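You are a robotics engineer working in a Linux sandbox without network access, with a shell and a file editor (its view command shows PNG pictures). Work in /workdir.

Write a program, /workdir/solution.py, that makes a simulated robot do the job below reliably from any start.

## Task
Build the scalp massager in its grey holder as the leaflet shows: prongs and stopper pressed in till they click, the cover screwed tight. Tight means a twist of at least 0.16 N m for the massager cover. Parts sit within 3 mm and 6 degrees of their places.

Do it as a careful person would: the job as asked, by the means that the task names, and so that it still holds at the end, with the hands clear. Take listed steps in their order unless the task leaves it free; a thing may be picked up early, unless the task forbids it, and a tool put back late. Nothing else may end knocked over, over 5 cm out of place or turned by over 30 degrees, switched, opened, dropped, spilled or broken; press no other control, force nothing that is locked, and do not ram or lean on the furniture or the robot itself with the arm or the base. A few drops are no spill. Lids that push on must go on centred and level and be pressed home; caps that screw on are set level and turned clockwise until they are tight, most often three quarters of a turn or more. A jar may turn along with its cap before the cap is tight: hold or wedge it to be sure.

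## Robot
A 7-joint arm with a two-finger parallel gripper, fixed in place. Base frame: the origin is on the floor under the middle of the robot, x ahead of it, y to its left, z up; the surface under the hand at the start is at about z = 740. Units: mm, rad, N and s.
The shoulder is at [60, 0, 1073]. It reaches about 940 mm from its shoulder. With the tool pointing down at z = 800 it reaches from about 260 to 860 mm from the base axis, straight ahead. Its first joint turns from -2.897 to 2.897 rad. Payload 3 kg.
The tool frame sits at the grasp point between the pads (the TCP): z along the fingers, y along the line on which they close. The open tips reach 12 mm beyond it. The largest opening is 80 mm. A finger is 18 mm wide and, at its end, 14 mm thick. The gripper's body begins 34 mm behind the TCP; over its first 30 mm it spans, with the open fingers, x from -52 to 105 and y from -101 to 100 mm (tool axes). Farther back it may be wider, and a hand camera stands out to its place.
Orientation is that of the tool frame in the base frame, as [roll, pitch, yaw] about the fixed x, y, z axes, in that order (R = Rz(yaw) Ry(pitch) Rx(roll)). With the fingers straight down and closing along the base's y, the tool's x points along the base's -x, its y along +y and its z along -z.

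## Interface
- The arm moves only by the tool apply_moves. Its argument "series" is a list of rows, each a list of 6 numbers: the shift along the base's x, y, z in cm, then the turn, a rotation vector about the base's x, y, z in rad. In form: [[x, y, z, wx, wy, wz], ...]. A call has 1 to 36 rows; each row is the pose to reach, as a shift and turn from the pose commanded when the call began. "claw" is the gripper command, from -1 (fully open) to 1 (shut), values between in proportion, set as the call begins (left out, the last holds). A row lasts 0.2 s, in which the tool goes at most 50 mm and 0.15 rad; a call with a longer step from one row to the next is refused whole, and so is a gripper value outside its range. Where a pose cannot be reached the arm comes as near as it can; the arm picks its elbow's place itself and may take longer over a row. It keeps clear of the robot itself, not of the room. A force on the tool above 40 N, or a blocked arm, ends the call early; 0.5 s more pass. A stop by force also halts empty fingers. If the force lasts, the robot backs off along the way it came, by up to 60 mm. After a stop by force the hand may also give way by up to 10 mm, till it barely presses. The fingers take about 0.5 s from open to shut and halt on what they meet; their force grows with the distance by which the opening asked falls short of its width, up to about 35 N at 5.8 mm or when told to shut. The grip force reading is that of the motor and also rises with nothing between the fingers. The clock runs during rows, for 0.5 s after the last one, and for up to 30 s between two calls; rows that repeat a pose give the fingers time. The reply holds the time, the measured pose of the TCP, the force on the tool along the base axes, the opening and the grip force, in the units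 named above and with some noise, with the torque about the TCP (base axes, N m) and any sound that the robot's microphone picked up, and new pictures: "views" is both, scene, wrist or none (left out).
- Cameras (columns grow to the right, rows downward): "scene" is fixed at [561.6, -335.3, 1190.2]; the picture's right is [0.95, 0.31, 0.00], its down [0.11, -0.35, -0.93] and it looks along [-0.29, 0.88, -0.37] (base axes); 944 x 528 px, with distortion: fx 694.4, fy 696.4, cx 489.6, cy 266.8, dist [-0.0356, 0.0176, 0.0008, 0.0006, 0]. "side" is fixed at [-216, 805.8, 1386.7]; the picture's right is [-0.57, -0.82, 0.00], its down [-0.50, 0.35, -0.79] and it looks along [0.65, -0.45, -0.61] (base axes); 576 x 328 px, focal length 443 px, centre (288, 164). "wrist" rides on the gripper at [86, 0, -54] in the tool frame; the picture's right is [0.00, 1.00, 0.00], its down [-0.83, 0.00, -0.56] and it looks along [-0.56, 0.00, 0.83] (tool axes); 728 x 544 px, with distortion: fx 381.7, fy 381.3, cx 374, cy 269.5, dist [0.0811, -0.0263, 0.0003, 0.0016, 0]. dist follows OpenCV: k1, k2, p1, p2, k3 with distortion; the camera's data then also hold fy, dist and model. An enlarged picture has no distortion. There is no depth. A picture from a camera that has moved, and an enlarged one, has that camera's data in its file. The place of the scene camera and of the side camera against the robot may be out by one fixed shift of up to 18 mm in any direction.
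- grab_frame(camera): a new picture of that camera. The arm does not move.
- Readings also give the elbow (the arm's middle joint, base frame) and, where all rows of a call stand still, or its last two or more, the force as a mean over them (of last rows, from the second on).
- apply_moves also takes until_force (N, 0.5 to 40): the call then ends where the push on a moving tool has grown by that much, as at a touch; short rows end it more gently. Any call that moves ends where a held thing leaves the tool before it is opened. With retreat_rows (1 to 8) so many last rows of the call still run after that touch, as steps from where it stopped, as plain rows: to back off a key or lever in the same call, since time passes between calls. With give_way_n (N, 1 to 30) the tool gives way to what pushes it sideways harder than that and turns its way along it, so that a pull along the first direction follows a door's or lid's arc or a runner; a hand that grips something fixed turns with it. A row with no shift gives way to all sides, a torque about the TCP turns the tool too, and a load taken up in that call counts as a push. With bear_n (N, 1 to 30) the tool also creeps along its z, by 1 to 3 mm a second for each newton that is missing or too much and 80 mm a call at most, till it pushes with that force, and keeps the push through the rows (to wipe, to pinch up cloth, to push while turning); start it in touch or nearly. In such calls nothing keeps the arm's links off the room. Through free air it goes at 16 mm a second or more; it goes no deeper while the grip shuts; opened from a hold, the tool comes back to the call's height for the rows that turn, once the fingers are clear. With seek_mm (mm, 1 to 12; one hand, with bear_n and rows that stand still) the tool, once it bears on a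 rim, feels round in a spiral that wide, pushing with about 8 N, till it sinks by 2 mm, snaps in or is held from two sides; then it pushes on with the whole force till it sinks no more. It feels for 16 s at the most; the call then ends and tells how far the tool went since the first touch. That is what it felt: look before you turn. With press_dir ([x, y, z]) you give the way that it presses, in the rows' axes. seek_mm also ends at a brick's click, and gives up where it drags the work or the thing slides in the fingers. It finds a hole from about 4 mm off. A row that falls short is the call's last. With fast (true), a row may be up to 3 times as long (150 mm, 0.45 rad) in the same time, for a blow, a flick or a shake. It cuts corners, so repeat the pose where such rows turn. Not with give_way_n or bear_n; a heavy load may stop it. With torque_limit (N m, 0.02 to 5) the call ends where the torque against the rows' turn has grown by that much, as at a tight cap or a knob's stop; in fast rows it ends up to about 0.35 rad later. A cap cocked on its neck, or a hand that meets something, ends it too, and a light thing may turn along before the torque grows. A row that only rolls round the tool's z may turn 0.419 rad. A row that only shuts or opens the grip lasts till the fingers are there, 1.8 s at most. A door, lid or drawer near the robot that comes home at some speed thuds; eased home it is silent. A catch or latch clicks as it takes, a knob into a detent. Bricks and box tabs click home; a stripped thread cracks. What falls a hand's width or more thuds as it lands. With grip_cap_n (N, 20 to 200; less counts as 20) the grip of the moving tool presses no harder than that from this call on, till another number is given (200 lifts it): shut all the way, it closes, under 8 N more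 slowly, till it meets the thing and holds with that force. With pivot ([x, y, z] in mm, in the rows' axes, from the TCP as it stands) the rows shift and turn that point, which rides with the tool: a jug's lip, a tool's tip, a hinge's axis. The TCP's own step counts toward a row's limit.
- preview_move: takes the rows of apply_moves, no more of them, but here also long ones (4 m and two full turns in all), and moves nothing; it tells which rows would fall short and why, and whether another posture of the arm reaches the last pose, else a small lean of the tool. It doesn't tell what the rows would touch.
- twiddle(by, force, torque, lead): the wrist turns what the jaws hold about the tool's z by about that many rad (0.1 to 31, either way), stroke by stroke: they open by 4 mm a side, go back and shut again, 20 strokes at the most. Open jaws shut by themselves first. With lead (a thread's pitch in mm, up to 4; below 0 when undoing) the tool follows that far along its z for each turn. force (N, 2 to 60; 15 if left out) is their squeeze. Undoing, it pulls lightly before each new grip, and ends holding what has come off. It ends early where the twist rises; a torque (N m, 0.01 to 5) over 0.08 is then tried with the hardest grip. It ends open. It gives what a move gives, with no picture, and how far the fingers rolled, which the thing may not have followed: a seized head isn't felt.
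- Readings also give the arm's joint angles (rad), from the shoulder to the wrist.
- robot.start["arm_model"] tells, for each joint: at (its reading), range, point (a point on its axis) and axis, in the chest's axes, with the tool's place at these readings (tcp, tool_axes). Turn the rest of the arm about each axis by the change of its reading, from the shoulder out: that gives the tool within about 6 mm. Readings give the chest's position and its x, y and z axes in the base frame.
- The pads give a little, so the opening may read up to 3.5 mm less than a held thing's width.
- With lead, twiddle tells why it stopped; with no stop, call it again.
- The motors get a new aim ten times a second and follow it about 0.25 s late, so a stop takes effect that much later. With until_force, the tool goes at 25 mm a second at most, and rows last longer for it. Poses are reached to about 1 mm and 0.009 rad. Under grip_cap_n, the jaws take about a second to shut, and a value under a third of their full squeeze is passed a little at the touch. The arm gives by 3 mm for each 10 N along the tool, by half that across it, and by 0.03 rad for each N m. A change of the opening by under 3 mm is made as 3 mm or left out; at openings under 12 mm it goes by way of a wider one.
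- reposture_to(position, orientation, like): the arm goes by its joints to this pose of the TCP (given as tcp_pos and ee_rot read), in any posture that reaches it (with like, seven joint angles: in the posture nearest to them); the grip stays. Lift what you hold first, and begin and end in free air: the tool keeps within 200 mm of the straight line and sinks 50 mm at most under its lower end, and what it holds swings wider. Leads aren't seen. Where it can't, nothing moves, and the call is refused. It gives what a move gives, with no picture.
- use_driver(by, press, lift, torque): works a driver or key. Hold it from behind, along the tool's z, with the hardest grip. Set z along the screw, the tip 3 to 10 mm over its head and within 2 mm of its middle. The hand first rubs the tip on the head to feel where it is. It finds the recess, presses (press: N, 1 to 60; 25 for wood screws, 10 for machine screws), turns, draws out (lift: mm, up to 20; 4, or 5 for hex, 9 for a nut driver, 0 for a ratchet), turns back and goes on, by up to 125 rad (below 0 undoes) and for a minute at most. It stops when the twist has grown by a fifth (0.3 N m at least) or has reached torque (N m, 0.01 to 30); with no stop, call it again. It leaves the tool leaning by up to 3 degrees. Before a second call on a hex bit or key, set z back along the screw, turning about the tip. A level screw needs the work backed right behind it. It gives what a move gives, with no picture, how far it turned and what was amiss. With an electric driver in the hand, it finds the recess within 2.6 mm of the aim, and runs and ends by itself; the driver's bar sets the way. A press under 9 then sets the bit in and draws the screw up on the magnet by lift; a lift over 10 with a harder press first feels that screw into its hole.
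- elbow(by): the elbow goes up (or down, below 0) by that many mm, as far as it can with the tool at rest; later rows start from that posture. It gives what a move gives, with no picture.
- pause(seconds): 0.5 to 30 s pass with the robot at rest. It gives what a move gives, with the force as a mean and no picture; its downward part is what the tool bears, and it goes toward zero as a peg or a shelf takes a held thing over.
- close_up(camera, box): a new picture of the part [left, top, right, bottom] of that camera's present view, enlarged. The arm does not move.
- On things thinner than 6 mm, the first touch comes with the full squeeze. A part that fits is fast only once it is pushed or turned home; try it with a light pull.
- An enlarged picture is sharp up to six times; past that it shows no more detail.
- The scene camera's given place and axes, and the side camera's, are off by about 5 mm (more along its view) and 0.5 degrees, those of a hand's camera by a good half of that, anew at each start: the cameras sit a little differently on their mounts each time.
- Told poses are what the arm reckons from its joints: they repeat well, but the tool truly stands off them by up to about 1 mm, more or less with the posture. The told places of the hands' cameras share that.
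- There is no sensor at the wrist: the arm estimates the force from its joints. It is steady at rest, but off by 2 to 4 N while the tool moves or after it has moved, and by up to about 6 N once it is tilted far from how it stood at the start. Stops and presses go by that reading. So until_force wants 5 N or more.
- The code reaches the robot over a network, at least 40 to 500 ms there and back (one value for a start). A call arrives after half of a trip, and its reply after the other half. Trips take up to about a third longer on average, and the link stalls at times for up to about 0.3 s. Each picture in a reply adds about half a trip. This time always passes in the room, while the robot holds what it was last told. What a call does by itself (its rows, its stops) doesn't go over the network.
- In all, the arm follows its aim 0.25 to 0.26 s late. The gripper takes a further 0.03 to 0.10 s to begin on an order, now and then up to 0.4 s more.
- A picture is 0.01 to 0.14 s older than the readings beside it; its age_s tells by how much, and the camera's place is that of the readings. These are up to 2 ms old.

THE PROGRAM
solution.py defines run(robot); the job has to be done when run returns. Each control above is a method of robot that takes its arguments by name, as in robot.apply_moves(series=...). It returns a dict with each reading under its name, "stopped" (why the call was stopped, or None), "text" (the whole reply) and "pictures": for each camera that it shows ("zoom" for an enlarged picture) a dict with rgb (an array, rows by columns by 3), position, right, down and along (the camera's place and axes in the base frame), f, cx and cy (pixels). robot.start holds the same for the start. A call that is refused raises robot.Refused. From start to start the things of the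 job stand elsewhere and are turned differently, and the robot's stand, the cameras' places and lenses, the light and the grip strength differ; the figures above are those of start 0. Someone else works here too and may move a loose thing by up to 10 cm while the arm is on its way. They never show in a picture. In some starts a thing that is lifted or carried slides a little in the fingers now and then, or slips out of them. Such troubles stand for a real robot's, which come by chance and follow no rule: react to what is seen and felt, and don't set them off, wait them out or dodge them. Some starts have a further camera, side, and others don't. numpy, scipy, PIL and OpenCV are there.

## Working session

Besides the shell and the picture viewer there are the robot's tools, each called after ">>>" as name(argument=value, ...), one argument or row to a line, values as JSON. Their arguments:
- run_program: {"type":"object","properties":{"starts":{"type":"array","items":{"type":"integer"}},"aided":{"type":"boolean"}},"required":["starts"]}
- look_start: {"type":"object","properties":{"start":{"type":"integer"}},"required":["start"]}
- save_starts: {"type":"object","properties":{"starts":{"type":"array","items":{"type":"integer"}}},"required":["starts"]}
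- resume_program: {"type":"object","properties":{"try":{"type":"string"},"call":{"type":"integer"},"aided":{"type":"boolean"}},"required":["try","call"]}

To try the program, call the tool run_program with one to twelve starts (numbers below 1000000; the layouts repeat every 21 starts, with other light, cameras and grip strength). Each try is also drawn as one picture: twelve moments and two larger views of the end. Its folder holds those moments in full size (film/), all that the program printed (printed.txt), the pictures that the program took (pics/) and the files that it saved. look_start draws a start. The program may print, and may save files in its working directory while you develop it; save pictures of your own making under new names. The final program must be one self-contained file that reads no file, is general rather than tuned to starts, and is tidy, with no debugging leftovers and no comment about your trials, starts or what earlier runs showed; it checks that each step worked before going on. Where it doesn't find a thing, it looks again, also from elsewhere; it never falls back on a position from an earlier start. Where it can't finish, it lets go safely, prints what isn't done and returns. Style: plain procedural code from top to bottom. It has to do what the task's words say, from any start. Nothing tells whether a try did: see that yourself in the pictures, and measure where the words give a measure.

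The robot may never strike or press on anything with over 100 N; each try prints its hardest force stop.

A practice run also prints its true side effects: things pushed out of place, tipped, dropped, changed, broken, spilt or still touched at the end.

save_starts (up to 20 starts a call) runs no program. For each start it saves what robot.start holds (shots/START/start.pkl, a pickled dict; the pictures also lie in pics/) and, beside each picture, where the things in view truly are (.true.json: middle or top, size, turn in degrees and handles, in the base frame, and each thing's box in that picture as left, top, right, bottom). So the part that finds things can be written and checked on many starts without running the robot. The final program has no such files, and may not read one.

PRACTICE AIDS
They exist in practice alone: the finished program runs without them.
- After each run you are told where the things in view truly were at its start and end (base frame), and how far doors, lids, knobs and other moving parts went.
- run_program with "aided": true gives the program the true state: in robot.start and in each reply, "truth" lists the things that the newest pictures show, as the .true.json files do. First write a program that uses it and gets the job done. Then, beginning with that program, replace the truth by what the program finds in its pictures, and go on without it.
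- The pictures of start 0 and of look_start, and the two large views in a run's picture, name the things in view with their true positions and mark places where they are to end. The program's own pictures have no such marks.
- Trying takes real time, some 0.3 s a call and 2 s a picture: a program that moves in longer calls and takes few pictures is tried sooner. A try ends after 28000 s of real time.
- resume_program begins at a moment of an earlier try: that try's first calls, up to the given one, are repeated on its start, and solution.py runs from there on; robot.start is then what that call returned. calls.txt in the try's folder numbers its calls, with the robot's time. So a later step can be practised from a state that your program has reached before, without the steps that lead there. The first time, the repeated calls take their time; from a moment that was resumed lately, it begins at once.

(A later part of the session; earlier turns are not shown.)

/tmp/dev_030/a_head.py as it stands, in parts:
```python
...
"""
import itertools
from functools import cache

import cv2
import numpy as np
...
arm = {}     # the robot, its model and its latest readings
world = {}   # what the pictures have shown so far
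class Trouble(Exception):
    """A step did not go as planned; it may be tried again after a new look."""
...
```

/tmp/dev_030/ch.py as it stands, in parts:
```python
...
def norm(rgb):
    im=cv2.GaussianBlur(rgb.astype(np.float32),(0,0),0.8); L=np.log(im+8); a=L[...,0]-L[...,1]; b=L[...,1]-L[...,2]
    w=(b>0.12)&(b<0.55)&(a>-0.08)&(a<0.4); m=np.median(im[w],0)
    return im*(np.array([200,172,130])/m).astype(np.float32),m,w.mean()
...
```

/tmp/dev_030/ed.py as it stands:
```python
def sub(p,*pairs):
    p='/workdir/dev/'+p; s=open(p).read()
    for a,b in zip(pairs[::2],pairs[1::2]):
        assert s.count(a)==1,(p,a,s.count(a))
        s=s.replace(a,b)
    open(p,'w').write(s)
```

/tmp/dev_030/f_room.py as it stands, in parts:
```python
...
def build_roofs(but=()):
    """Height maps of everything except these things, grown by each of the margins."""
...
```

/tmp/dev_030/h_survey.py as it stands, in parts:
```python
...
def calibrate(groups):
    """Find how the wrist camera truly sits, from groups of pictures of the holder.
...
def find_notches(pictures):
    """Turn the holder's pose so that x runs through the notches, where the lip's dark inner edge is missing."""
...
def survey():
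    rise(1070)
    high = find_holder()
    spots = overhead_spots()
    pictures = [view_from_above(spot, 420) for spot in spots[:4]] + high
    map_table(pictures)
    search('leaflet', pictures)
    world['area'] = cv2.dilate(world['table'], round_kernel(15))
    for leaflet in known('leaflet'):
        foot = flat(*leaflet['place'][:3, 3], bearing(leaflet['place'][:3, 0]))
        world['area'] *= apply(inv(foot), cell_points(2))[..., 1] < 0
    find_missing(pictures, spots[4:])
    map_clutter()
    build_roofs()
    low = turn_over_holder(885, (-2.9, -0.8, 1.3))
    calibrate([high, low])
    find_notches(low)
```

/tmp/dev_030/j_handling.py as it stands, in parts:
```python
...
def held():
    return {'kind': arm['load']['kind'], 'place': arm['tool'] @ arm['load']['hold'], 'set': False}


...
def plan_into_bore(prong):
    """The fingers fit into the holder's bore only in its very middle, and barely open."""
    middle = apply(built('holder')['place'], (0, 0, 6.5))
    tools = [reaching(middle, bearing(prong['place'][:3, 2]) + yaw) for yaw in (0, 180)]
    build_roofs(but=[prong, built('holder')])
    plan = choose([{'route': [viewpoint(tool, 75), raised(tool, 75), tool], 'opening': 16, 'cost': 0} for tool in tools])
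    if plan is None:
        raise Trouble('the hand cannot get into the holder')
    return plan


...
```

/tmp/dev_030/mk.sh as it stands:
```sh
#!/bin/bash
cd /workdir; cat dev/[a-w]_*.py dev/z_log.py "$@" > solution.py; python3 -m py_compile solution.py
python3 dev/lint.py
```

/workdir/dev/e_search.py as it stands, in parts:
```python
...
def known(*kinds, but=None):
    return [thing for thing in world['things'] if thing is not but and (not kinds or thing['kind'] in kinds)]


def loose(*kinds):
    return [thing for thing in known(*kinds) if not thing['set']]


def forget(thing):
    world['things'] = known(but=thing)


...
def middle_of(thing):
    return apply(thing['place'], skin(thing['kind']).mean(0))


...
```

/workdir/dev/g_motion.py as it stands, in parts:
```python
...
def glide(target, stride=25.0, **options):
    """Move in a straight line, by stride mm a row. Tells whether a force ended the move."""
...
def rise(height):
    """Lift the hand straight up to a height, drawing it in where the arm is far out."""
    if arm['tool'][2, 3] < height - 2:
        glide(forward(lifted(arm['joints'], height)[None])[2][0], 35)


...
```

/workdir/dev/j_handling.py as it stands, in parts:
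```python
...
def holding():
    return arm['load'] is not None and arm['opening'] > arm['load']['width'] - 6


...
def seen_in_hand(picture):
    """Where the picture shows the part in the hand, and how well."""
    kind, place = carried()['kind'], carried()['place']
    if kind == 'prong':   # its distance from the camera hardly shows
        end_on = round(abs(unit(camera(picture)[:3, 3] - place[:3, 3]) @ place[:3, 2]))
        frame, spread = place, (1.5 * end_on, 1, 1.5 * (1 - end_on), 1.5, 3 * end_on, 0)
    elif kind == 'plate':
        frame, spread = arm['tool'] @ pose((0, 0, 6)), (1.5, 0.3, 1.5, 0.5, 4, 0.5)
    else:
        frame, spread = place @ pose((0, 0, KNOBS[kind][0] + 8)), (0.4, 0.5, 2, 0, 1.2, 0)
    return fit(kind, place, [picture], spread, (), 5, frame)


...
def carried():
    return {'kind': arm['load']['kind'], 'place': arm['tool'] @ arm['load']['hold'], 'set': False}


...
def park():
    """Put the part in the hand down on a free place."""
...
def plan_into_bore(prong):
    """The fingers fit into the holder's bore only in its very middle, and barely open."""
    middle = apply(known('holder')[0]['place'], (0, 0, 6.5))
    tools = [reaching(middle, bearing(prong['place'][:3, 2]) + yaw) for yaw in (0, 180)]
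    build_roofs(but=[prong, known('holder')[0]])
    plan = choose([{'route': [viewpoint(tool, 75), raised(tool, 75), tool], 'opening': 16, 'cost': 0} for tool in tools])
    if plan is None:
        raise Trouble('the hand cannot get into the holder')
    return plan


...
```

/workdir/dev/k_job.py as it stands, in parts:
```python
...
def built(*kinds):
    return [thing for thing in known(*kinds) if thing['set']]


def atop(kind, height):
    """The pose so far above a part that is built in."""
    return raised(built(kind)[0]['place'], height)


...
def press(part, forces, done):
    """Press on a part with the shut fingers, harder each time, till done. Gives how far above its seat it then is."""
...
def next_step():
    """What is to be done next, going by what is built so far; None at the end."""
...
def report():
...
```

```bash
cd /workdir; cat dev/k_job.py; cat dev/z_log.py
```

```text
# ---------------------------------------------------------------- the steps of the leaflet

TANK_SEAT = 5.0       # heights above the plate's underside: the tank's foot,
COVER_START = 11.5    # the cover's rim where the thread begins,
COVER_SEAT = 5.0      # and where it is tight
TWIST = 0.4           # N m; tight is 0.16 or more


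def built(*kinds):
    return [thing for thing in known(*kinds) if thing['set']]


def over(kind, height):
    """The pose so far above a part that is built in."""
    return raised(built(kind)[0]['place'], height)


def refit(thing, picture, look_for=None, spread=(1.5, 1.5, 0.3, 0, 0, 1)):
    """Correct the place of a thing by a close picture. Gives how well the picture shows it."""
    others = known(but=thing) + ([held()] if holding() else [])
    if look_for == 'heads':
        others = [other for other in others if other['kind'] != 'prong']
    place, quality = fit(look_for or thing['kind'], thing['place'], [picture], spread, others, 4)
    dbg('  refit', look_for or thing['kind'], show(thing['place']), '->', show(place), round(quality, 2))  # DEV
    if quality > 0.45:
        thing['place'] = place
    return quality


def locate(kind, picture, look_for=None):
    """Correct the place of the built-in part that the next one goes into."""
    if refit(built(kind)[0], picture, look_for) < 0.25:
        raise Trouble(f'the {kind} is not in its place any more')


def confirm(part, seat, picture, tolerance):
    """Count a part as built in if a picture shows it level in its seat, at most tolerance too high."""
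    kind = part['kind']
    part['place'] = flat(*part['place'][:3, 3], bearing(part['place'][:3, 0]))
    quality = refit(part, picture, spread=(2, 2, 3, 0, 0, 2))
    offset = (part['place'] - seat)[:3, 3]
    part['set'] = quality > 0.55 and np.linalg.norm(offset) < 4 and offset[2] < tolerance
    if not part['set']:
        part['place'], quality = fit(kind, part['place'], [picture], (5, 5, 5, 6, 6, 6), known(but=part), 8)
        dbg('  askew', show(part['place']), round(quality, 2))  # DEV
        if quality < CONVINCING[kind]:
            forget(part)
        raise Trouble(f'the {kind} does not sit in its place')


def hover_over(point, opening):
    """Bring the upright hand to where it can go straight down to a point, and take a picture."""
    options = [{'route': [raised(tool, HOVER), tool], 'opening': opening, 'cost': 0}
               for tool in (hand_down(point, yaw) for yaw in range(0, 360, 15))]
    build_roofs(but=[thing for thing in known() if np.linalg.norm((middle_of(thing) - point)[:2]) < 40 > thing['set']])
    plan = choose(options)
    if plan is None:
        raise Trouble('the hand cannot get over the holder')
    set_opening(opening)
    build_roofs()
    travel(plan['joints'])
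    return look()


def prongs_by_holder(least, most):
    return [prong for prong in loose('prong') if prong['place'][2, 3] < TABLE + 25
            and least <= np.linalg.norm((middle_of(prong) - world['middle'])[:2]) < most]


def clear_holder():
    """Prongs that lie close to the holder would be harder to get at once the plate is in."""
    world['clearings'] -= 1
    review()
    if not loosen(prongs_by_holder(30, 85)):
        world['clearings'] = 0


def in_hole(hole):
    """The pose of a prong that is in this hole of the plate."""
    return built('plate')[0]['place'] @ pose((*hole, FLOOR))


def empty_holes():
    return [hole for hole in HOLES if not near(built('prong'), 'prong', in_hole(hole))]


def inspect_plate(plate, hole=(0, 0)):
    """From over a hole, check that the plate sits in the holder, and note the prongs that stand in it."""
    seat = over('holder', SEAT)
    picture = hover_over(apply(pose(seat[:3, 3], plate['place'][:3, :3]), (*hole, 38)), 0)
    confirm(plate, seat, picture, 1.3)
    for hole in empty_holes():
        prong = {'kind': 'prong', 'place': in_hole(hole), 'set': True}
        if refit(prong, picture, 'head', (0.7, 0.7, 3, 0, 0, 0)) > 0.6:
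            world['things'].append(prong)


def place_plate():
    review()
    for prong in prongs_by_holder(0, 30):
        fish_out(prong)
    seat = over('holder', SEAT)
    fetch('plate', seat)
    _, spin = carry_to(seat)
    lower_into(seat @ spin, ring_of(1.8))
    plate = let_go(RELEASE['plate'])
    for prong in built('prong'):   # they have ridden along
        forget(prong)
    inspect_plate(plate)


def place_prong():
    hole = empty_holes()[0]
    depth = pose((0, 0, PRONG_LENGTH - 9))
    fetch('prong', in_hole(hole) @ depth)
    picture, spin = carry_to(in_hole(hole) @ depth)
    locate('plate', picture)
    ahead, aside = (heading(bearing(arm['tool'][:3, 0]) + angle) for angle in (0, 90))
    lower_into(in_hole(hole) @ depth @ spin, [3 * ahead, -3 * ahead, 3 * aside, -3 * aside, 6 * ahead, -6 * ahead], 0)
    forget(let_go(RELEASE['prong']))
    inspect_plate(built('plate')[0], hole)
    if hole in empty_holes():
        raise Trouble('the prong does not stand in its hole')


def press(part, forces, done):
    """Press on a part with the shut fingers, harder each time, till done. Gives how far above its seat it then is."""
    top = apply(part['place'], (0, 0, SHAPES[part['kind']][0]['profile'][-1, 0] + 12.3))
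    if np.linalg.norm(arm['tool'][:3, 3] - top - HOVER * UP) > 12 or arm['opening'] > 2:
        hover_over(top + 4 * UP, 0)
    tool = pose(top, arm['tool'][:3, :3])
    for force in forces:
        settle(raised(tool, 7), 12)
        glide(raised(tool, -18), 1, until_force=force)
        dbg('  pressed', force, 'left', round(arm['tool'][2, 3] - tool[2, 3], 1))  # DEV
        if done():
            break
    height = arm['tool'][2, 3] - top[2]
    glide(raised(tool, HOVER), 12)
    return height


def press_home():
    """Press in the prong or the stopper that was put in last, till it clicks."""
    part = [part for part in built('prong', 'stopper') if not part.get('pressed')][-1]
    clicks = arm['clicks']
    press(part, (22, 28, 34, 34), lambda: arm['clicks'] > clicks)
    part['pressed'] = True


def place_tank():
    fetch('tank', over('plate', TANK_SEAT))
    picture, spin = carry_to(over('plate', TANK_SEAT))
    locate('plate', picture, 'heads')
    seat = over('plate', TANK_SEAT)
    lower_into(seat @ spin, ring_of(0.8) + ring_of(1.6))
    tank = let_go(RELEASE['tank'])
    tank['place'][2, 3] = seat[2, 3]
    height = press(tank, [10], lambda: True)
    confirm(tank, seat, look(), 2)
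    if height > 1.5:
        tank['set'] = False
        raise Trouble('the tank stands too high')


def place_cover():
    fetch('cover', over('plate', COVER_START))
    picture, spin = carry_to(over('plate', COVER_START))
    locate('tank', picture)
    seat = over('plate', COVER_START)
    seat[:2, 3] = (seat + over('tank', 0))[:2, 3] / 2
    lower_into(seat @ spin, ring_of(1.5))
    cover = let_go(RELEASE['cover'])
    confirm(cover, seat, hover_over(apply(seat, (0, 0, 82)), RELEASE['cover']), 3)


def twist_cover(cover, by):
    """Turn the cover by its knob. Tells whether the twist rose to what was asked for."""
    tool = pose(apply(cover['place'], (0, 0, 64.5)), arm['tool'][:3, :3])
    settle(raised(tool, 25))
    if feel_down(tool, 8) > 2.5:
        raise Trouble('the fingers do not get round the knob of the cover')
    for _ in range(5 if by > 0 else 1):
        reason = note(arm['robot'].twiddle(by=by, force=30, torque=TWIST * (1 + (by < 0)), lead=3 * np.sign(by)))['stopped']
        dbg('  twiddle', reason, arm['tool'][:3, 3], arm['joints'][6])  # DEV
        if reason:
            break
    set_opening(RELEASE['cover'])
    glide(raised(arm['tool'], 60), 12)
    refit(cover, look(), spread=(1.5, 1.5, 6, 0, 0, 0))
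    return 'torque' in (reason or '')


def screw_cover():
    """Screw the cover down; if it binds while still high, undo it so that it is put on again."""
    cover = built('cover')[0]
    knob = apply(cover['place'], (0, 0, 82))
    if np.linalg.norm(arm['tool'][:3, 3] - knob - HOVER * UP) > 8:
        refit(cover, hover_over(knob, RELEASE['cover']), spread=(1.5, 1.5, 4, 0, 0, 0))
    bound = twist_cover(cover, 6.3)
    height = (cover['place'] - over('plate', COVER_SEAT))[2, 3]
    cover['tight'] = bound and height < 2.5
    if height >= 2.5:
        twist_cover(cover, -6.3 * (1 + max(0, COVER_START - COVER_SEAT - height) / 3))
        cover['set'] = False
    if not cover['tight']:
        raise Trouble('the cover is not screwed home')


def place_stopper():
    fetch('stopper', over('tank', 73))
    picture, spin = carry_to(over('tank', 73))
    refit(built('tank')[0], picture, 'tank mouth')
    seat, clicks = over('tank', 73), arm['clicks']
    lower_into(seat @ spin, ring_of(1.2) + ring_of(2.4))
    stopper = let_go(RELEASE['stopper'])
    stopper['set'] = stopper['pressed'] = arm['clicks'] > clicks
    if not stopper['set']:
        confirm(stopper, seat, hover_over(apply(seat, (0, 0, 30)), 0), 3)


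def recover():
    """After a step that went wrong, empty the hand and see how the plate stands, if it is in plain view."""
    stay(2)
    rise(min(arm['tool'][2, 3] + HOVER, 930))
    if holding():
        park()
    arm.update(load=None, troubled=False)
    tank_away = any(np.linalg.norm((middle_of(tank) - world['middle'])[:2]) > 70 for tank in known('tank'))
    if built('plate') and tank_away:
        inspect_plate(built('plate')[0])


def next_step():
    """What is to be done next, going by what is built so far; None at the end."""
    snapping = built('prong', 'stopper')
    needs = [(arm['troubled'], recover),
             (not world.get('surveyed'), survey),
             (world.get('clearings'), clear_holder),
             (not built('plate'), place_plate),
             (arm['clicks'] < len(snapping) and not all(part.get('pressed') for part in snapping), press_home),
             (len(built('prong')) < len(HOLES), place_prong),
             (not built('tank'), place_tank),
             (not built('cover'), place_cover),
             (not all(cover.get('tight') for cover in built('cover')), screw_cover),
             (not built('stopper'), place_stopper)]
    return next((step for needed, step in needs if needed), None)


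def withdraw():
    """Leave the hand empty and clear of everything."""
    if holding():
        glide(raised(arm['tool'], TABLE - arm['tool'][2, 3]), 4, until_force=6)
        let_go(arm['opening'] + 12)
    rise(1000)


def report():
    covers = built('cover')
    done = {'the plate is not in the holder': built('plate'),
            'not all prongs are in': len(built('prong')) == len(HOLES),
            'the tank is not on': built('tank'),
            'the cover is not screwed tight': covers and covers[0].get('tight'),
            'the stopper is not in': built('stopper'),
            f"{arm['clicks']} of the 6 clicks were heard": arm['clicks'] >= 6}
    missing = [text for text, fact in done.items() if not fact]
    print(f"Not done: {'; '.join(missing)}." if missing else 'The massager is built.')


def run(robot):
    arm.update(robot=robot, mount=np.eye(4), gain=1.0, load=None, clicks=0, troubled=False,
               refused=[], failed=[], mistaken=[], handled=set())
    world['things'] = []
    learn_arm(robot.start)
    note(robot.start)
    setbacks = []
    while len(setbacks) < 30 and setbacks[-6:] != setbacks[-1:] * 6 + [None] * (not setbacks) and (step := next_step()):
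        try:
            step()
        except (Trouble, robot.Refused) as trouble:
            dbg('TROUBLE', step.__name__, trouble)  # DEV
            print(f"{step.__name__.replace('_', ' ')}: {trouble}")
            setbacks.append(str(trouble))
            arm['troubled'] = True
    withdraw()
    report()


# ---- development only
import sys, pickle, time, traceback
DEBUG = False
LOG = []
CALLS = [0]
def show(p): return f'{np.round(p[:3,3],1).tolist()} lean {lean(p):.1f} yaw {bearing(p[:3,0]):.1f}'
def dbg(*a):
    with open('trace.txt', 'a') as f: print(f'[{CALLS[0]-1} p{len(LOG)-1}]', *a, file=f)
_note = note
def note(reply):
    CALLS[0] += 1
    r = _note(reply)
    if 'heard' in r['text']: dbg('   SOUND', [l for l in r['text'].splitlines() if 'heard' in l])
    if reply.get('stopped') and 'asked' not in reply['stopped']: dbg('   STOP', reply['stopped'][:70], np.round(reply['ft_force']), 'op', reply['opening'])
    arm['truth'] = reply.get('truth') or arm.get('truth')
    return r
_look = look
def look():
    p = _look()
    LOG.append(dict(tool=arm['tool'], opening=arm['opening'], joints=arm['joints'], mount=arm['mount'].copy(), by=[f.name for f in traceback.extract_stack()[-4:-1]],
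                    things=[dict(t) for t in world['things']], load=arm.get('load') and dict(arm['load']), truth=arm.get('truth'), call=CALLS[0]-1))
    return p
def save_log():
    pickle.dump(dict(log=LOG, world={k: v for k, v in world.items() if k != 'roofs'}, arm={k: v for k, v in arm.items() if k != 'robot'}), open('state.pkl', 'wb'))
_run = run
def run(robot):
    t = time.process_time()
    try: _run(robot)
    except Exception: dbg(traceback.format_exc()); print(traceback.format_exc()[-300:])
    finally: save_log()
    print('cpu', round(time.process_time() - t), len(LOG), 'pics', CALLS[0], 'calls', arm['clicks'], 'clicks')
```

```bash
cd /workdir; cat dev/ed.py; cat dev/tr.sh; grep -h "pressed" runs/030_start{0,1,6}/trace.txt | head -30; cat > /tmp/e1.py <<'EOF'
import re
exec(open('/workdir/dev/ed.py').read())
# renames
p='/workdir/dev/k_job.py'; s=open(p).read()
s=re.sub(r"(?<![_\w])over\(", "atop(", s)
s=s.replace("held()", "carried()")
open(p,'w').write(s)
p='/workdir/dev/j_handling.py'; s=open(p).read()
s=s.replace("held()", "carried()").replace("built('holder')", "known('holder')[0]")
open(p,'w').write(s)
EOF
python3 /tmp/e1.py; grep -n "atop\|carried()" dev/*.py | grep -v "^dev/t" | wc -l
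```

```text
def sub(p,*pairs):
    p='/workdir/dev/'+p; s=open(p).read()
    for a,b in zip(pairs[::2],pairs[1::2]):
        assert s.count(a)==1,(p,a,s.count(a))
        s=s.replace(a,b)
    open(p,'w').write(s)
#!/bin/bash
# tr.sh run start [from] [to]: compact trace
grep -v "try \|notch\|posture off" /workdir/runs/$(printf %03d $1)_start$2/trace.txt | awk -F'[][ ]' -v a=${3:-0} -v b=${4:-99999} '$2>=a && $2<=b' | sed -E 's/ lean / L/g; s/ yaw / Y/g; s/, /,/g; s/  +/ /g' | cut -c1-170
[99 p23]   pressed 22 left -0.1
[130 p28]   pressed 22 left -0.1
[161 p33]   pressed 22 left -0.2
[217 p41]   pressed 22 left -1.1
[277 p49]   pressed 22 left -0.5
[515 p72]   pressed 22 left -1.0
[130 p26]   pressed 22 left 0.7
[167 p31]   pressed 22 left 0.5
[221 p39]   pressed 22 left -0.5
[273 p47]   pressed 22 left 0.1
[364 p59]   pressed 22 left 0.7
[453 p72]   pressed 22 left 0.1
[140 p33]   pressed 22 left -0.4
[193 p41]   pressed 22 left -1.9
[251 p49]   pressed 22 left -2.1
[305 p57]   pressed 22 left -2.1
[378 p68]   pressed 22 left -2.0
[550 p86]   pressed 22 left -2.1
18
```

```bash
cd /workdir; cat > /tmp/e2.py <<'EOF'
exec(open('/workdir/dev/ed.py').read())
sub('h_survey.py', """    calibrate([high, low])
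    find_notches(low)""", """    calibrate([high, low])
    find_notches(low)
    world.update(surveyed=True, clearings=8)
""")
sub('a_head.py', "import itertools\nfrom functools import cache\n", "import itertools\nfrom contextlib import suppress\nfrom functools import cache\n")
sub('k_job.py',
"""    build_roofs(but=[thing for thing in known() if np.linalg.norm((middle_of(thing) - point)[:2]) < 40 > thing['set']])
""", """    build_roofs(but=[part for part in loose() if np.linalg.norm((middle_of(part) - point)[:2]) < 40])
""",
'''    """Press in the prong or the stopper that was put in last, till it clicks."""
    part = [part for part in built('prong', 'stopper') if not part.get('pressed')][-1]
    clicks = arm['clicks']
    press(part, (22, 28, 34, 34), lambda: arm['clicks'] > clicks)
    part['pressed'] = True
''', '''    """Press in the stopper, or else the prongs from the last one back, till there is a click."""
    parts, clicks = built('stopper') or built('prong')[::-1], arm['clicks']
    for part in parts:
        press(part, (22, 28, 34, 34), lambda: arm['clicks'] > clicks)
        if arm['clicks'] > clicks:
            return
    for part in parts:
        part['set'] = False
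        if part['kind'] == 'prong':   # the next look at the plate tells which holes are filled
            forget(part)
    raise Trouble(f"the {parts[0]['kind']} does not click in")
''',
"stopper['set'] = stopper['pressed'] = arm['clicks'] > clicks", "stopper['set'] = arm['clicks'] > clicks",
"""    snapping = built('prong', 'stopper')
""", "",
"""(arm['clicks'] < len(snapping) and not all(part.get('pressed') for part in snapping), press_home),""",
"""(arm['clicks'] < len(built('prong', 'stopper')), press_home),""",
'''    """Leave the hand empty and clear of everything."""
    if holding():
        glide(''', '''    """Leave the hand empty and clear of everything."""
    if holding():
        with suppress(Trouble, arm['robot'].Refused):
            rise(930)
            park()
    if holding():
        glide(''',
"""    while len(setbacks) < 30 and setbacks[-6:] != setbacks[-1:] * 6 + [None] * (not setbacks) and (step := next_step()):
""", """    while (step := next_step()) and not hopeless(setbacks):
""",
"""def withdraw():""", '''def hopeless(setbacks):
    """Too many setbacks in all, or the same one again and again."""
    return len(setbacks) >= 30 or (len(setbacks) >= 6 and len(set(setbacks[-6:])) == 1)


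def withdraw():''',
"""    withdraw()
    report()""", """    with suppress(robot.Refused):
        withdraw()
    report()""")
EOF
python3 /tmp/e2.py; dev/mk.sh; python3 dev/lint.py -u; cat dev/lint.py
```

```text
unused globals ['on_level']
import ast,builtins,sys
t=ast.parse(open('/workdir/solution.py').read()); F={n.name:n.args for n in t.body if isinstance(n,ast.FunctionDef)}
top=set(F)|set(dir(builtins))
for n in t.body:
    if not isinstance(n,ast.FunctionDef):
        top|={x.id for x in ast.walk(n) if isinstance(x,ast.Name) and isinstance(x.ctx,ast.Store)}|{(a.asname or a.name) for x in ast.walk(n) if isinstance(x,(ast.Import,ast.ImportFrom)) for a in x.names}|({n.name} if isinstance(n,ast.ClassDef) else set())
used=set()
for f in t.body:
    loc={x.id for x in ast.walk(f) if isinstance(x,ast.Name) and isinstance(x.ctx,ast.Store)}|{x.arg for x in ast.walk(f) if isinstance(x,ast.arg)}|{x.name for x in ast.walk(f) if isinstance(x,(ast.ExceptHandler,ast.FunctionDef))}
    loads={x.id for x in ast.walk(f) if isinstance(x,ast.Name) and isinstance(x.ctx,ast.Load)}; used|=loads
    for x in loads-loc-top: print('undefined',x,getattr(f,'name',''))
    if isinstance(f,ast.FunctionDef):
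        if '-u' in sys.argv:
            for x in loc-loads-{'_',f.name,None}: print('unused',x,'in',f.name)
        for c in ast.walk(f):
            if isinstance(c,ast.Call) and isinstance(c.func,ast.Name) and c.func.id in F:
                if c.func.id in loc-{f.name}: print('shadowed call',c.func.id,f.name)
                a=F[c.func.id]; star=[x for x in c.args if isinstance(x,ast.Starred)]; n=len(c.args)-len(star)
                for x in star:
                    s=ast.unparse(x); n+=2 if ':2' in s else 3 if ':3' in s else 99
                if n<90 and not a.vararg and (n>len(a.args) or n+len(c.keywords)<len(a.args)-len(a.defaults)): print('arity',f.name,ast.unparse(c)[:90])
if '-u' in sys.argv: print('unused globals',sorted(x for x in top-used-set(dir(builtins))))
```

>>> run_program(
  starts=[8,12,5,9],
)

```text
start 8: the program ran to its end; ended at 1315 s after 710 calls; force stops 0; side effects: ap cover on the floor; picture: runs/037_start8/film.png
truly, at the start (base frame, mm): prong plate middle [133.0, 537.0, 747.0], turned 4.0 degrees; oil tank middle [265.0, 594.0, 776.0], turned -103.0 degrees; roller prong middle [461.0, 606.0, 746.0], turned 90.0 degrees; roller prong middle [120.0, 385.0, 746.0], turned -49.0 degrees; roller prong middle [301.0, 330.0, 746.0], turned -6.0 degrees; roller prong middle [372.0, 614.0, 746.0], turned 122.0 degrees; roller prong middle [366.0, 590.0, 746.0], turned 62.0 degrees; massager cover middle [535.0, 455.0, 774.0], turned -71.0 degrees; filler stopper middle [547.0, 355.0, 783.0], turned -176.0 degrees; prong block middle [462.0, 350.0, 760.0], turned 4.0 degrees; address label middle [-25.0, 463.0, 815.0], turned 0.0 degrees; balm tin middle [-45.0, 355.0, 750.0], turned 0.0 degrees; label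 feeder middle [-25.0, 506.0, 777.0], turned 0.0 degrees
truly, at the end (base frame, mm): prong plate middle [381.0, 511.0, 791.0], turned 1.0 degrees; oil tank middle [381.0, 511.0, 825.0], turned -130.0 degrees; roller prong middle [365.0, 527.0, 781.0], turned -28.0 degrees; roller prong middle [397.0, 527.0, 781.0], turned -132.0 degrees; roller prong middle [381.0, 511.0, 781.0], turned -76.0 degrees; roller prong middle [397.0, 494.0, 781.0], turned -43.0 degrees; roller prong middle [365.0, 494.0, 781.0], turned -19.0 degrees; massager cover middle [505.0, 572.0, 34.0], turned -157.0 degrees; filler stopper middle [547.0, 355.0, 783.0], turned -176.0 degrees; prong block middle [462.0, 350.0, 760.0], turned 4.0 degrees; massager leaflet middle [350.0, 787.0, 873.0], turned 9.0 degrees
truly, parts that move: pink mailer right inner wall turns from 90 (shut) to 0 (open) degrees: 0 at the start, 0 to 0 on the way, 0 at the end; pink mailer right wall top turns from 90 (shut) to 0 (open) degrees: 0 at the start, 0 to 0 on the way, 0 at the end; pink mailer right outer wall turns from 90 (shut) to 0 (open) degrees: -0 at the start, -0 to -0 on the way, -0 at the end; pink mailer right front ear turns from 90 (shut) to 0 (open) degrees: -0 at the start, -0 to -0 on the way, -0 at the end; pink mailer right lid wing turns from 90 (shut) to 0 (open) degrees: 0 at the start, 0 to 0 on the way, 0 at the end; pink mailer right back ear turns from 90 (shut) to 0 (open) degrees: 0 at the start, 0 to 0 on the way, 0 at the end
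place prong: the way to the prong is not as planned
place prong: the way to the prong is not as planned
place cover: the arm was stopped on its way: the held thing left the tool
place cover: not to be seen: cover
place cover: not to be seen: cover
place cover: not to be seen: cover
place cover: not to be seen: cover
place cover: not to be seen: cover
place cover: not to be seen: cover
Not done: the cover is not screwed tight; the stopper is not in; 5 of the 6 clicks were heard.
cpu 198 194 pics 710 calls 5 clicks

start 12: the program ran to its end; ended at 363 s after 103 calls; force stops 0; side effects: none; picture: runs/037_start12/film.png
truly, at the start (base frame, mm): prong plate middle [361.0, 376.0, 747.0], turned 106.0 degrees; oil tank middle [373.0, 510.0, 776.0], turned -87.0 degrees; roller prong middle [463.0, 610.0, 746.0], turned 47.0 degrees; roller prong middle [563.0, 635.0, 746.0], turned 32.0 degrees; roller prong middle [317.0, 630.0, 746.0], turned 103.0 degrees; roller prong middle [786.0, 435.0, 746.0], turned -9.0 degrees; roller prong middle [624.0, 581.0, 746.0], turned 84.0 degrees; massager cover middle [739.0, 529.0, 774.0], turned -147.0 degrees; filler stopper middle [700.0, 393.0, 783.0], turned -165.0 degrees; address label middle [175.0, 463.0, 815.0], turned 0.0 degrees; label feeder middle [175.0, 506.0, 777.0], turned 0.0 degrees; pink mailer right inner wall middle [63.0, 438.0, 741.0], turned to 0.0 degrees (shut 90.0, open 0.0); balm tin middle [155.0, 355.0, 750.0], turned 0.0 degrees; pink mailer right wall top middle [31.0, 438.0, 741.0], turned to 0.0 degrees (shut 90.0, open 0.0); pink mailer right back ear middle [-9.0, 526.0, 741.0], turned to 0.0 degrees (shut 90.0, open 0.0); pink mailer right outer wall middle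 [-2.0, 439.0, 741.0], turned to -0.0 degrees (shut 90.0, open 0.0)
truly, at the end (base frame, mm): prong plate middle [361.0, 376.0, 747.0], turned 106.0 degrees; oil tank middle [373.0, 510.0, 776.0], turned -87.0 degrees; roller prong middle [463.0, 610.0, 746.0], turned 47.0 degrees; roller prong middle [563.0, 635.0, 746.0], turned 32.0 degrees; roller prong middle [317.0, 630.0, 746.0], turned 103.0 degrees; roller prong middle [786.0, 435.0, 746.0], turned -9.0 degrees; roller prong middle [603.0, 579.0, 746.0], turned 82.0 degrees; massager cover middle [739.0, 529.0, 774.0], turned -147.0 degrees; filler stopper middle [700.0, 393.0, 783.0], turned -165.0 degrees; prong block middle [618.0, 371.0, 760.0], turned 15.0 degrees; massager leaflet middle [469.0, 781.0, 873.0], turned -3.0 degrees
truly, parts that move: pink mailer right inner wall turns from 90 (shut) to 0 (open) degrees: 0 at the start, 0 to 0 on the way, 0 at the end; pink mailer right wall top turns from 90 (shut) to 0 (open) degrees: 0 at the start, 0 to 0 on the way, 0 at the end; pink mailer right back ear turns from 90 (shut) to 0 (open) degrees: 0 at the start, 0 to 0 on the way, 0 at the end; pink mailer right outer wall turns from 90 (shut) to 0 (open) degrees: -0 at the start, -0 to -0 on the way, -0 at the end; pink mailer right lid wing turns from 90 (shut) to 0 (open) degrees: 0 at the start, 0 to 0 on the way, 0 at the end
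clear holder: something near the prong has moved
clear holder: something near the prong has moved
clear holder: something near the prong has moved
clear holder: something near the prong has moved
clear holder: something near the prong has moved
clear holder: something near the prong has moved
Not done: the plate is not in the holder; not all prongs are in; the tank is not on; the cover is not screwed tight; the stopper is not in; 0 of the 6 clicks were heard.
cpu 190 27 pics 104 calls 0 clicks

start 5: the program ran to its end; ended at 892 s after 460 calls; force stops 0; side effects: none; picture: runs/037_start5/film.png
truly, at the start (base frame, mm): prong plate middle [531.0, 602.0, 747.0], turned -71.0 degrees; oil tank middle [657.0, 485.0, 776.0], turned -82.0 degrees; roller prong middle [604.0, 410.0, 746.0], turned 171.0 degrees; roller prong middle [331.0, 343.0, 746.0], turned -165.0 degrees; roller prong middle [599.0, 344.0, 746.0], turned -8.0 degrees; roller prong middle [512.0, 360.0, 752.0], turned 58.0 degrees; roller prong middle [516.0, 265.0, 746.0], turned -91.0 degrees; massager cover middle [421.0, 213.0, 774.0], turned 134.0 degrees; filler stopper middle [284.0, 425.0, 783.0], turned 45.0 degrees; prong block middle [344.0, 486.0, 760.0], turned -135.0 degrees
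truly, at the end (base frame, mm): prong plate middle [446.0, 362.0, 791.0], turned 45.0 degrees; oil tank middle [446.0, 362.0, 825.0], turned 70.0 degrees; roller prong middle [446.0, 362.0, 781.0], turned 167.0 degrees; roller prong middle [445.0, 385.0, 781.0], turned 137.0 degrees; roller prong middle [422.0, 362.0, 781.0], turned -155.0 degrees; roller prong middle [446.0, 339.0, 781.0], turned -132.0 degrees; roller prong middle [469.0, 362.0, 781.0], turned 149.0 degrees; massager cover middle [446.0, 362.0, 825.0], turned -132.0 degrees; filler stopper middle [284.0, 425.0, 783.0], turned 45.0 degrees; prong block middle [344.0, 486.0, 760.0], turned -135.0 degrees; massager leaflet middle [692.0, 233.0, 873.0], turned -132.0 degrees
truly, parts that move: pink mailer right inner wall turns from 90 (shut) to 0 (open) degrees: 0 at the start, 0 to 0 on the way, 0 at the end; pink mailer right wall top turns from 90 (shut) to 0 (open) degrees: 0 at the start, 0 to 0 on the way, 0 at the end
place plate: the plate is no longer where it was
place prong: the prong has slipped out of the fingers
place cover: the arm was stopped on its way: the held thing left the tool
screw cover: the cover is not screwed home
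place cover: the cover cannot be taken where it lies
place cover: the cover cannot be taken where it lies
place cover: the cover cannot be taken where it lies
place cover: the cover cannot be taken where it lies
place cover: the cover cannot be taken where it lies
place cover: the cover cannot be taken where it lies
Not done: the cover is not screwed tight; the stopper is not in; 5 of the 6 clicks were heard.
cpu 79 80 pics 461 calls 5 clicks

start 9: the program ran to its end; ended at 606 s after 281 calls; force stops 1, the hardest at 40 N; side effects: none; picture: runs/037_start9/film.png
truly, at the start (base frame, mm): prong plate middle [647.0, 215.0, 747.0], turned 145.0 degrees; oil tank middle [782.0, 215.0, 776.0], turned -75.0 degrees; roller prong middle [774.0, -65.0, 746.0], turned -114.0 degrees; roller prong middle [673.0, -49.0, 746.0], turned -129.0 degrees; roller prong middle [721.0, 105.0, 746.0], turned -103.0 degrees; roller prong middle [843.0, 113.0, 746.0], turned -95.0 degrees; roller prong middle [679.0, -143.0, 746.0], turned -81.0 degrees; massager cover middle [816.0, -138.0, 774.0], turned 81.0 degrees; filler stopper middle [588.0, -125.0, 783.0], turned 84.0 degrees; prong block middle [598.0, -41.0, 760.0], turned -96.0 degrees
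truly, at the end (base frame, mm): prong plate middle [761.0, 20.0, 791.0], turned 90.0 degrees; oil tank middle [782.0, 215.0, 776.0], turned -75.0 degrees; roller prong middle [774.0, -65.0, 746.0], turned -114.0 degrees; roller prong middle [689.0, -129.0, 746.0], turned -141.0 degrees; roller prong middle [745.0, 36.0, 781.0], turned -87.0 degrees; roller prong middle [745.0, 4.0, 781.0], turned -136.0 degrees; roller prong middle [761.0, 20.0, 781.0], turned -89.0 degrees; massager cover middle [816.0, -138.0, 774.0], turned 81.0 degrees; filler stopper middle [588.0, -125.0, 783.0], turned 84.0 degrees; prong block middle [598.0, -41.0, 760.0], turned -96.0 degrees; massager leaflet middle [1013.0, 122.0, 873.0], turned -88.0 degrees
truly, parts that move: pink mailer right inner wall turns from 90 (shut) to 0 (open) degrees: 0 at the start, 0 to 0 on the way, 0 at the end; pink mailer right wall top turns from 90 (shut) to 0 (open) degrees: 0 at the start, 0 to 0 on the way, 0 at the end; pink mailer right front ear turns from 90 (shut) to 0 (open) degrees: -0 at the start, -0 to -0 on the way, -0 at the end
place prong: the prong is not between the fingers
place prong: something near the prong has moved
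place prong: something near the prong has moved
place prong: something near the prong has moved
place prong: something near the prong has moved
place prong: something near the prong has moved
place prong: something near the prong has moved
Not done: not all prongs are in; the tank is not on; the cover is not screwed tight; the stopper is not in; 3 of the 6 clicks were heard.
cpu 85 59 pics 282 calls 3 clicks
```

```bash
cd /workdir; dev/tr.sh 37 8 560 620 | head -50; echo; tail -n +1 runs/037_start8/calls.txt | awk '$1+0>=0' | sed -n '1,3p'; grep -n "left the tool" runs/037_start8/trace.txt runs/037_start5/trace.txt
```

```text
[605 p151] TROUBLE place_cover not to be seen: cover

1 1.0 s apply_moves
2 2.7 s reposture_to
3 4.1 s reposture_to
runs/037_start8/trace.txt:139:[397 p67]    STOP the held thing left the tool; the commanded pose is now the measured o [ 0. -2. -0.] op 0.0
runs/037_start8/trace.txt:140:[397 p67] TROUBLE place_cover the arm was stopped on its way: the held thing left the tool
runs/037_start5/trace.txt:66:[188 p38]    STOP stopped in row 7: the held thing left the tool; the commanded pose is  [1. 1. 1.] op 0.0
runs/037_start5/trace.txt:140:[390 p67]    STOP the held thing left the tool; the commanded pose is now the measured o [-2.  2.  2.] op 0.0
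runs/037_start5/trace.txt:141:[390 p67] TROUBLE place_cover the arm was stopped on its way: the held thing left the tool
```

```bash
cd /workdir; dev/tr.sh 37 12 | head -40; echo; dev/tr.sh 37 9 200 260 | head -50
```

```text
[10 p3] mount [0.05,-0.46,3.68,-0.04,0.03,0.02] [0.0,-0.0,0.0]
[27 p10] mount [-0.52,-0.32,3.76,-0.01,0.1,0.07] [-0.0,0.1,0.0,0.0,-0.1,0.0]
[29 p11] shove [615.6,578.5,747.0] L83.1 Y-160.7 False 1 20.7 [-33. 29. 0.] => [593.3,591.5,747.0] L83.1 Y167.1
[34 p12] hover prong [615.6,578.5,747.0] L83.1 Y-160.7 -> [615.5,578.5,747.0] L83.1 Y-160.9 0.93
[40 p12] reached,left -0.2 off [-0.3 0.5 0.2]
[46 p13] shove [613.6,583.0,747.0] L83.1 Y155.2 False 3 17.0 [-36. -7. 0.] => [599.7,582.5,747.0] L83.1 Y167.3
[49 p14] hover prong [613.6,583.0,747.0] L83.1 Y155.2 -> [614.3,584.0,747.0] L83.1 Y155.6 0.99
[53 p14] reached,left -0.3 off [ 0.4 -0.2 0.3]
[58 p15] shove [594.7,575.4,747.0] L83.1 Y-162.3 True 3 17.7 [-22. 2. 0.] => [581.8,572.3,747.9] L80.8 Y-151.8
[62 p16] hover prong [594.7,575.4,747.0] L83.1 Y-162.3 -> [594.4,575.7,747.0] L83.1 Y-161.9 0.91
[62 p16] vanished stopper [699. 392. 780.] 39 53 0.13
[62 p16] TROUBLE clear_holder something near the prong has moved
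[67 p17] shove [594.4,575.7,747.0] L83.1 Y-161.9 True 3 17.7 [-22. 2. 0.] => [581.5,572.5,747.9] L80.8 Y-151.3
[70 p18] hover prong [594.4,575.7,747.0] L83.1 Y-161.9 -> [594.3,575.6,747.0] L83.1 Y-161.9 0.91
[70 p18] vanished stopper [700. 392. 780.] 39 53 0.03
[70 p18] TROUBLE clear_holder something near the prong has moved
[75 p19] shove [594.3,575.6,747.0] L83.1 Y-161.9 True 3 17.7 [-22. 2. 0.] => [581.4,572.5,747.9] L80.8 Y-151.3
[78 p20] hover prong [594.3,575.6,747.0] L83.1 Y-161.9 -> [594.3,575.7,747.0] L83.1 Y-162.0 0.89
[78 p20] vanished stopper [700. 392. 780.] 39 53 0.05
[78 p20] TROUBLE clear_holder something near the prong has moved
[83 p21] shove [594.3,575.7,747.0] L83.1 Y-162.0 True 3 17.7 [-22. 2. 0.] => [581.4,572.5,747.9] L80.8 Y-151.4
[86 p22] hover prong [594.3,575.7,747.0] L83.1 Y-162.0 -> [594.4,575.6,747.0] L83.1 Y-162.1 0.91
[86 p22] vanished stopper [700. 392. 780.] 39 53 0.05
[86 p22] TROUBLE clear_holder something near the prong has moved
[91 p23] shove [594.4,575.6,747.0] L83.1 Y-162.1 True 3 17.7 [-22. 2. 0.] => [581.5,572.5,747.9] L80.8 Y-151.5
[94 p24] hover prong [594.4,575.6,747.0] L83.1 Y-162.1 -> [594.2,575.6,747.0] L83.1 Y-162.0 0.91
[94 p24] vanished stopper [699. 392. 780.] 39 53 0.03
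[94 p24] TROUBLE clear_holder something near the prong has moved
[99 p25] shove [594.2,575.6,747.0] L83.1 Y-162.0 True 3 17.7 [-22. 2. 0.] => [581.3,572.4,747.9] L80.8 Y-151.4
[102 p26] hover prong [594.2,575.6,747.0] L83.1 Y-162.0 -> [594.3,575.8,747.0] L83.1 Y-162.0 0.93
[102 p26] vanished stopper [696. 395. 788.] 52 52 0.13
[102 p26] TROUBLE clear_holder something near the prong has moved

[201 p39] refit plate [761.4,20.4,784.2] L0.0 Y90.3 -> [760.8,20.1,783.9] L0.0 Y90.2 0.84
[201 p39] refit head [744.6,3.8,788.5] L0.0 Y90.2 -> [744.9,4.4,788.1] L0.0 Y90.2 0.87
[201 p39] refit head [777.2,3.9,788.5] L0.0 Y90.2 -> [777.2,3.9,788.5] L0.0 Y90.2 0.0
[201 p39] refit head [777.1,36.5,788.5] L0.0 Y90.2 -> [777.1,36.5,788.5] L0.0 Y90.2 0.0
[204 p39] SOUND ['heard: snap']
[204 p39] pressed 22 left 0.3
[207 p40] move aside prong [669.5,-42.6,747.0] L83.1 Y115.6 lengthwise 2 62 8.5
[210 p41] hover prong [669.5,-42.6,747.0] L83.1 Y115.6 -> [669.4,-42.2,747.0] L83.1 Y116.4 0.99
[214 p41] reached,left -1.3 off [-0.5 -0.2 1.3]
[215 p41] STOP stopped in row 1: the force on the tool passed its limit at 40 N (the [0. 0. 1.] op 57.6
[215 p41] grip 57.6
[217 p41] TROUBLE place_prong the prong is not between the fingers
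[222 p42] refit plate [760.8,20.1,783.9] L0.0 Y90.2 -> [761.4,19.5,783.7] L0.0 Y90.2 0.8
[222 p42] refit head [777.8,3.3,788.3] L0.0 Y90.2 -> [777.8,3.3,788.3] L0.0 Y90.2 0.0
[222 p42] refit head [777.7,35.9,788.3] L0.0 Y90.2 -> [777.7,35.9,788.3] L0.0 Y90.2 0.0
[224 p43] shove [670.8,-43.4,747.0] L83.1 Y115.8 False 3 5.5 [ 20. -82. 0.] => [695.3,-106.6,747.0] L83.1 Y174.8
[227 p44] hover prong [670.8,-43.4,747.0] L83.1 Y115.8 -> [670.0,-43.1,747.0] L83.1 Y115.8 1.0
[231 p44] reached,left 0.3 off [ 0. 0.4 -0.3]
[236 p45] move aside prong [687.3,-123.1,747.0] L83.1 Y103.9 (1,-14) 4 29 4.9
[239 p46] hover prong [687.3,-123.1,747.0] L83.1 Y103.9 -> [687.0,-120.9,747.0] L83.1 Y104.0 0.95
[239 p46] vanished tank [781. 216. 739.] 125 176 0.02
[239 p46] TROUBLE place_prong something near the prong has moved
[243 p47] move aside prong [687.0,-120.9,747.0] L83.1 Y104.0 (1,-14) 4 29 4.9
[246 p48] hover prong [687.0,-120.9,747.0] L83.1 Y104.0 -> [686.9,-121.1,747.0] L83.1 Y104.2 0.95
[246 p48] vanished tank [781. 214. 740.] 122 174 0.02
[246 p48] TROUBLE place_prong something near the prong has moved
[252 p50] move aside prong [686.9,-121.1,747.0] L83.1 Y104.2 (1,-14) 4 29 4.9
[256 p51] hover prong [686.9,-121.1,747.0] L83.1 Y104.2 -> [687.2,-121.3,747.0] L83.1 Y104.2 0.95
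[256 p51] vanished tank [780. 214. 740.] 122 177 0.01
[256 p51] TROUBLE place_prong something near the prong has moved
```

```bash
cd /workdir; dev/tr.sh 37 8 355 410 | head -50; echo; dev/tr.sh 37 5 350 460 | head -60; sed -n '388,398p' runs/037_start8/calls.txt
```

```text
[355 p60] SOUND ['heard: snap']
[355 p60] pressed 22 left 0.1
[358 p61] fetch tank [265.2,593.5,739.8] L0.0 Y-0.8 0 5 43
[361 p62] hover tank [265.2,593.5,739.8] L0.0 Y-0.8 -> [265.1,594.3,739.8] L0.0 Y-2.2 0.98
[366 p62] reached,left 0.2 off [ 0.9 -0.1 -0.2]
[367 p62] grip 21.8
[370 p63] in hand [341.1,550.1,830.9] L0.0 Y-44.3 -> [341.0,551.1,830.7] L0.7 Y-44.3 0.76
[370 p63] refit heads [380.5,511.6,784.1] L0.0 Y0.6 -> [381.6,511.3,783.9] L0.0 Y0.8 1.0
[376 p63] lowered tank [0. 0. 0.] left 2.2
[383 p64] pressed 10 left 0.3
[385 p65] refit tank [382.3,511.9,788.9] L0.0 Y-44.6 -> [381.5,511.8,788.9] L0.0 Y-44.6 0.87
[387 p66] fetch cover [534.8,454.4,739.4] L0.0 Y0.4 0 5 65
[390 p67] hover cover [534.8,454.4,739.4] L0.0 Y0.4 -> [535.0,455.4,740.1] L0.0 Y-0.2 0.8
[394 p67] reached,left 0.2 off [ 0.6 -0.9 -0.2]
[395 p67] grip 43.0
[397 p67] SOUND ['heard: thud']
[397 p67] STOP the held thing left the tool; the commanded pose is now the measured o [ 0. -2. -0.] op 0.0
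[397 p67] TROUBLE place_cover the arm was stopped on its way: the held thing left the tool
[398 p67] SOUND ['heard: thud,thud']

[354 p62] reached,left 0.0 off [-0. -0.4 -0. ]
[355 p62] grip 21.8
[360 p63] in hand [389.7,358.6,831.0] L0.2 Y0.3 -> [390.2,357.8,831.0] L0.4 Y0.3 0.55
[360 p63] refit heads [444.1,359.1,783.7] L0.0 Y45.2 -> [444.9,359.5,783.6] L0.0 Y45.3 1.0
[366 p63] lowered tank [0. 0. 0.] left 0.5
[374 p64] pressed 10 left 0.2
[376 p65] refit tank [445.0,359.4,788.6] L0.0 Y0.3 -> [444.6,360.2,788.9] L0.0 Y0.3 0.85
[378 p66] fetch cover [421.0,212.1,739.8] L0.0 Y0.2 0 5 65
[381 p67] hover cover [421.0,212.1,739.8] L0.0 Y0.2 -> [420.3,212.3,740.0] L0.0 Y-0.8 0.84
[387 p67] reached,left 0.3 off [-0.4 0. -0.3]
[388 p67] grip 42.0
[390 p67] SOUND ['heard: thud']
[390 p67] STOP the held thing left the tool; the commanded pose is now the measured o [-2. 2. 2.] op 0.0
[390 p67] TROUBLE place_cover the arm was stopped on its way: the held thing left the tool
[393 p68] fetch cover [400.2,183.5,740.0] L0.0 Y1.3 0 5 65
[396 p69] hover cover [400.2,183.5,740.0] L0.0 Y1.3 -> [399.7,184.6,739.8] L0.0 Y0.5 0.79
[400 p69] reached,left -0.8 off [0.1 0.3 0.8]
[401 p69] grip 42.8
[406 p70] in hand [391.2,373.8,867.4] L0.1 Y-14.8 -> [389.9,372.8,867.6] L1.3 Y-14.8 0.58
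[406 p70] refit tank [444.6,360.2,788.9] L0.0 Y0.3 -> [445.0,360.4,788.8] L0.0 Y0.3 0.93
[412 p70] lowered cover [0. 0. 0.] left -0.0
[417 p71] refit cover [445.5,359.4,795.0] L0.0 Y-14.4 -> [444.3,360.2,794.9] L0.0 Y-14.5 0.87
[423 p71] twiddle None [445.1 359.3 857. ] 0.915
[424 p71] twiddle None [444.4 359.7 861.9] 0.927
[425 p71] twiddle None [444.6 359.3 861. ] 0.939
[426 p71] twiddle None [444.1 358.5 860.7] 0.941
[427 p71] twiddle the twist at the wrist rose to the torque asked for [443.3 359.4 859.8] 0.134
[430 p72] refit cover [444.3,360.2,794.9] L0.0 Y-14.5 -> [442.2,361.3,792.1] L0.0 Y-14.5 0.6
[436 p72] STOP it has come off its thread and is still held [-1. -0. -2.] op 42.0
[436 p72] twiddle it has come off its thread and is still held [445.8 363.3 864.1] -3.649
[439 p73] refit cover [442.2,361.3,792.1] L0.0 Y-14.5 -> [444.9,360.2,790.5] L0.0 Y-14.5 0.91
[439 p73] TROUBLE screw_cover the cover is not screwed home
[444 p74] TROUBLE place_cover the cover cannot be taken where it lies
[448 p75] TROUBLE place_cover the cover cannot be taken where it lies
[451 p76] TROUBLE place_cover the cover cannot be taken where it lies
[454 p77] TROUBLE place_cover the cover cannot be taken where it lies
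[457 p78] TROUBLE place_cover the cover cannot be taken where it lies
[460 p79] TROUBLE place_cover the cover cannot be taken where it lies
388 671.9 s apply_moves
389 673.8 s reposture_to
390 674.6 s apply_moves
391 676.2 s apply_moves
392 677.4 s apply_moves
393 678.9 s apply_moves
394 680.8 s apply_moves
395 682.1 s apply_moves
396 684.0 s apply_moves
397 686.3 s reposture_to
398 687.4 s apply_moves
```

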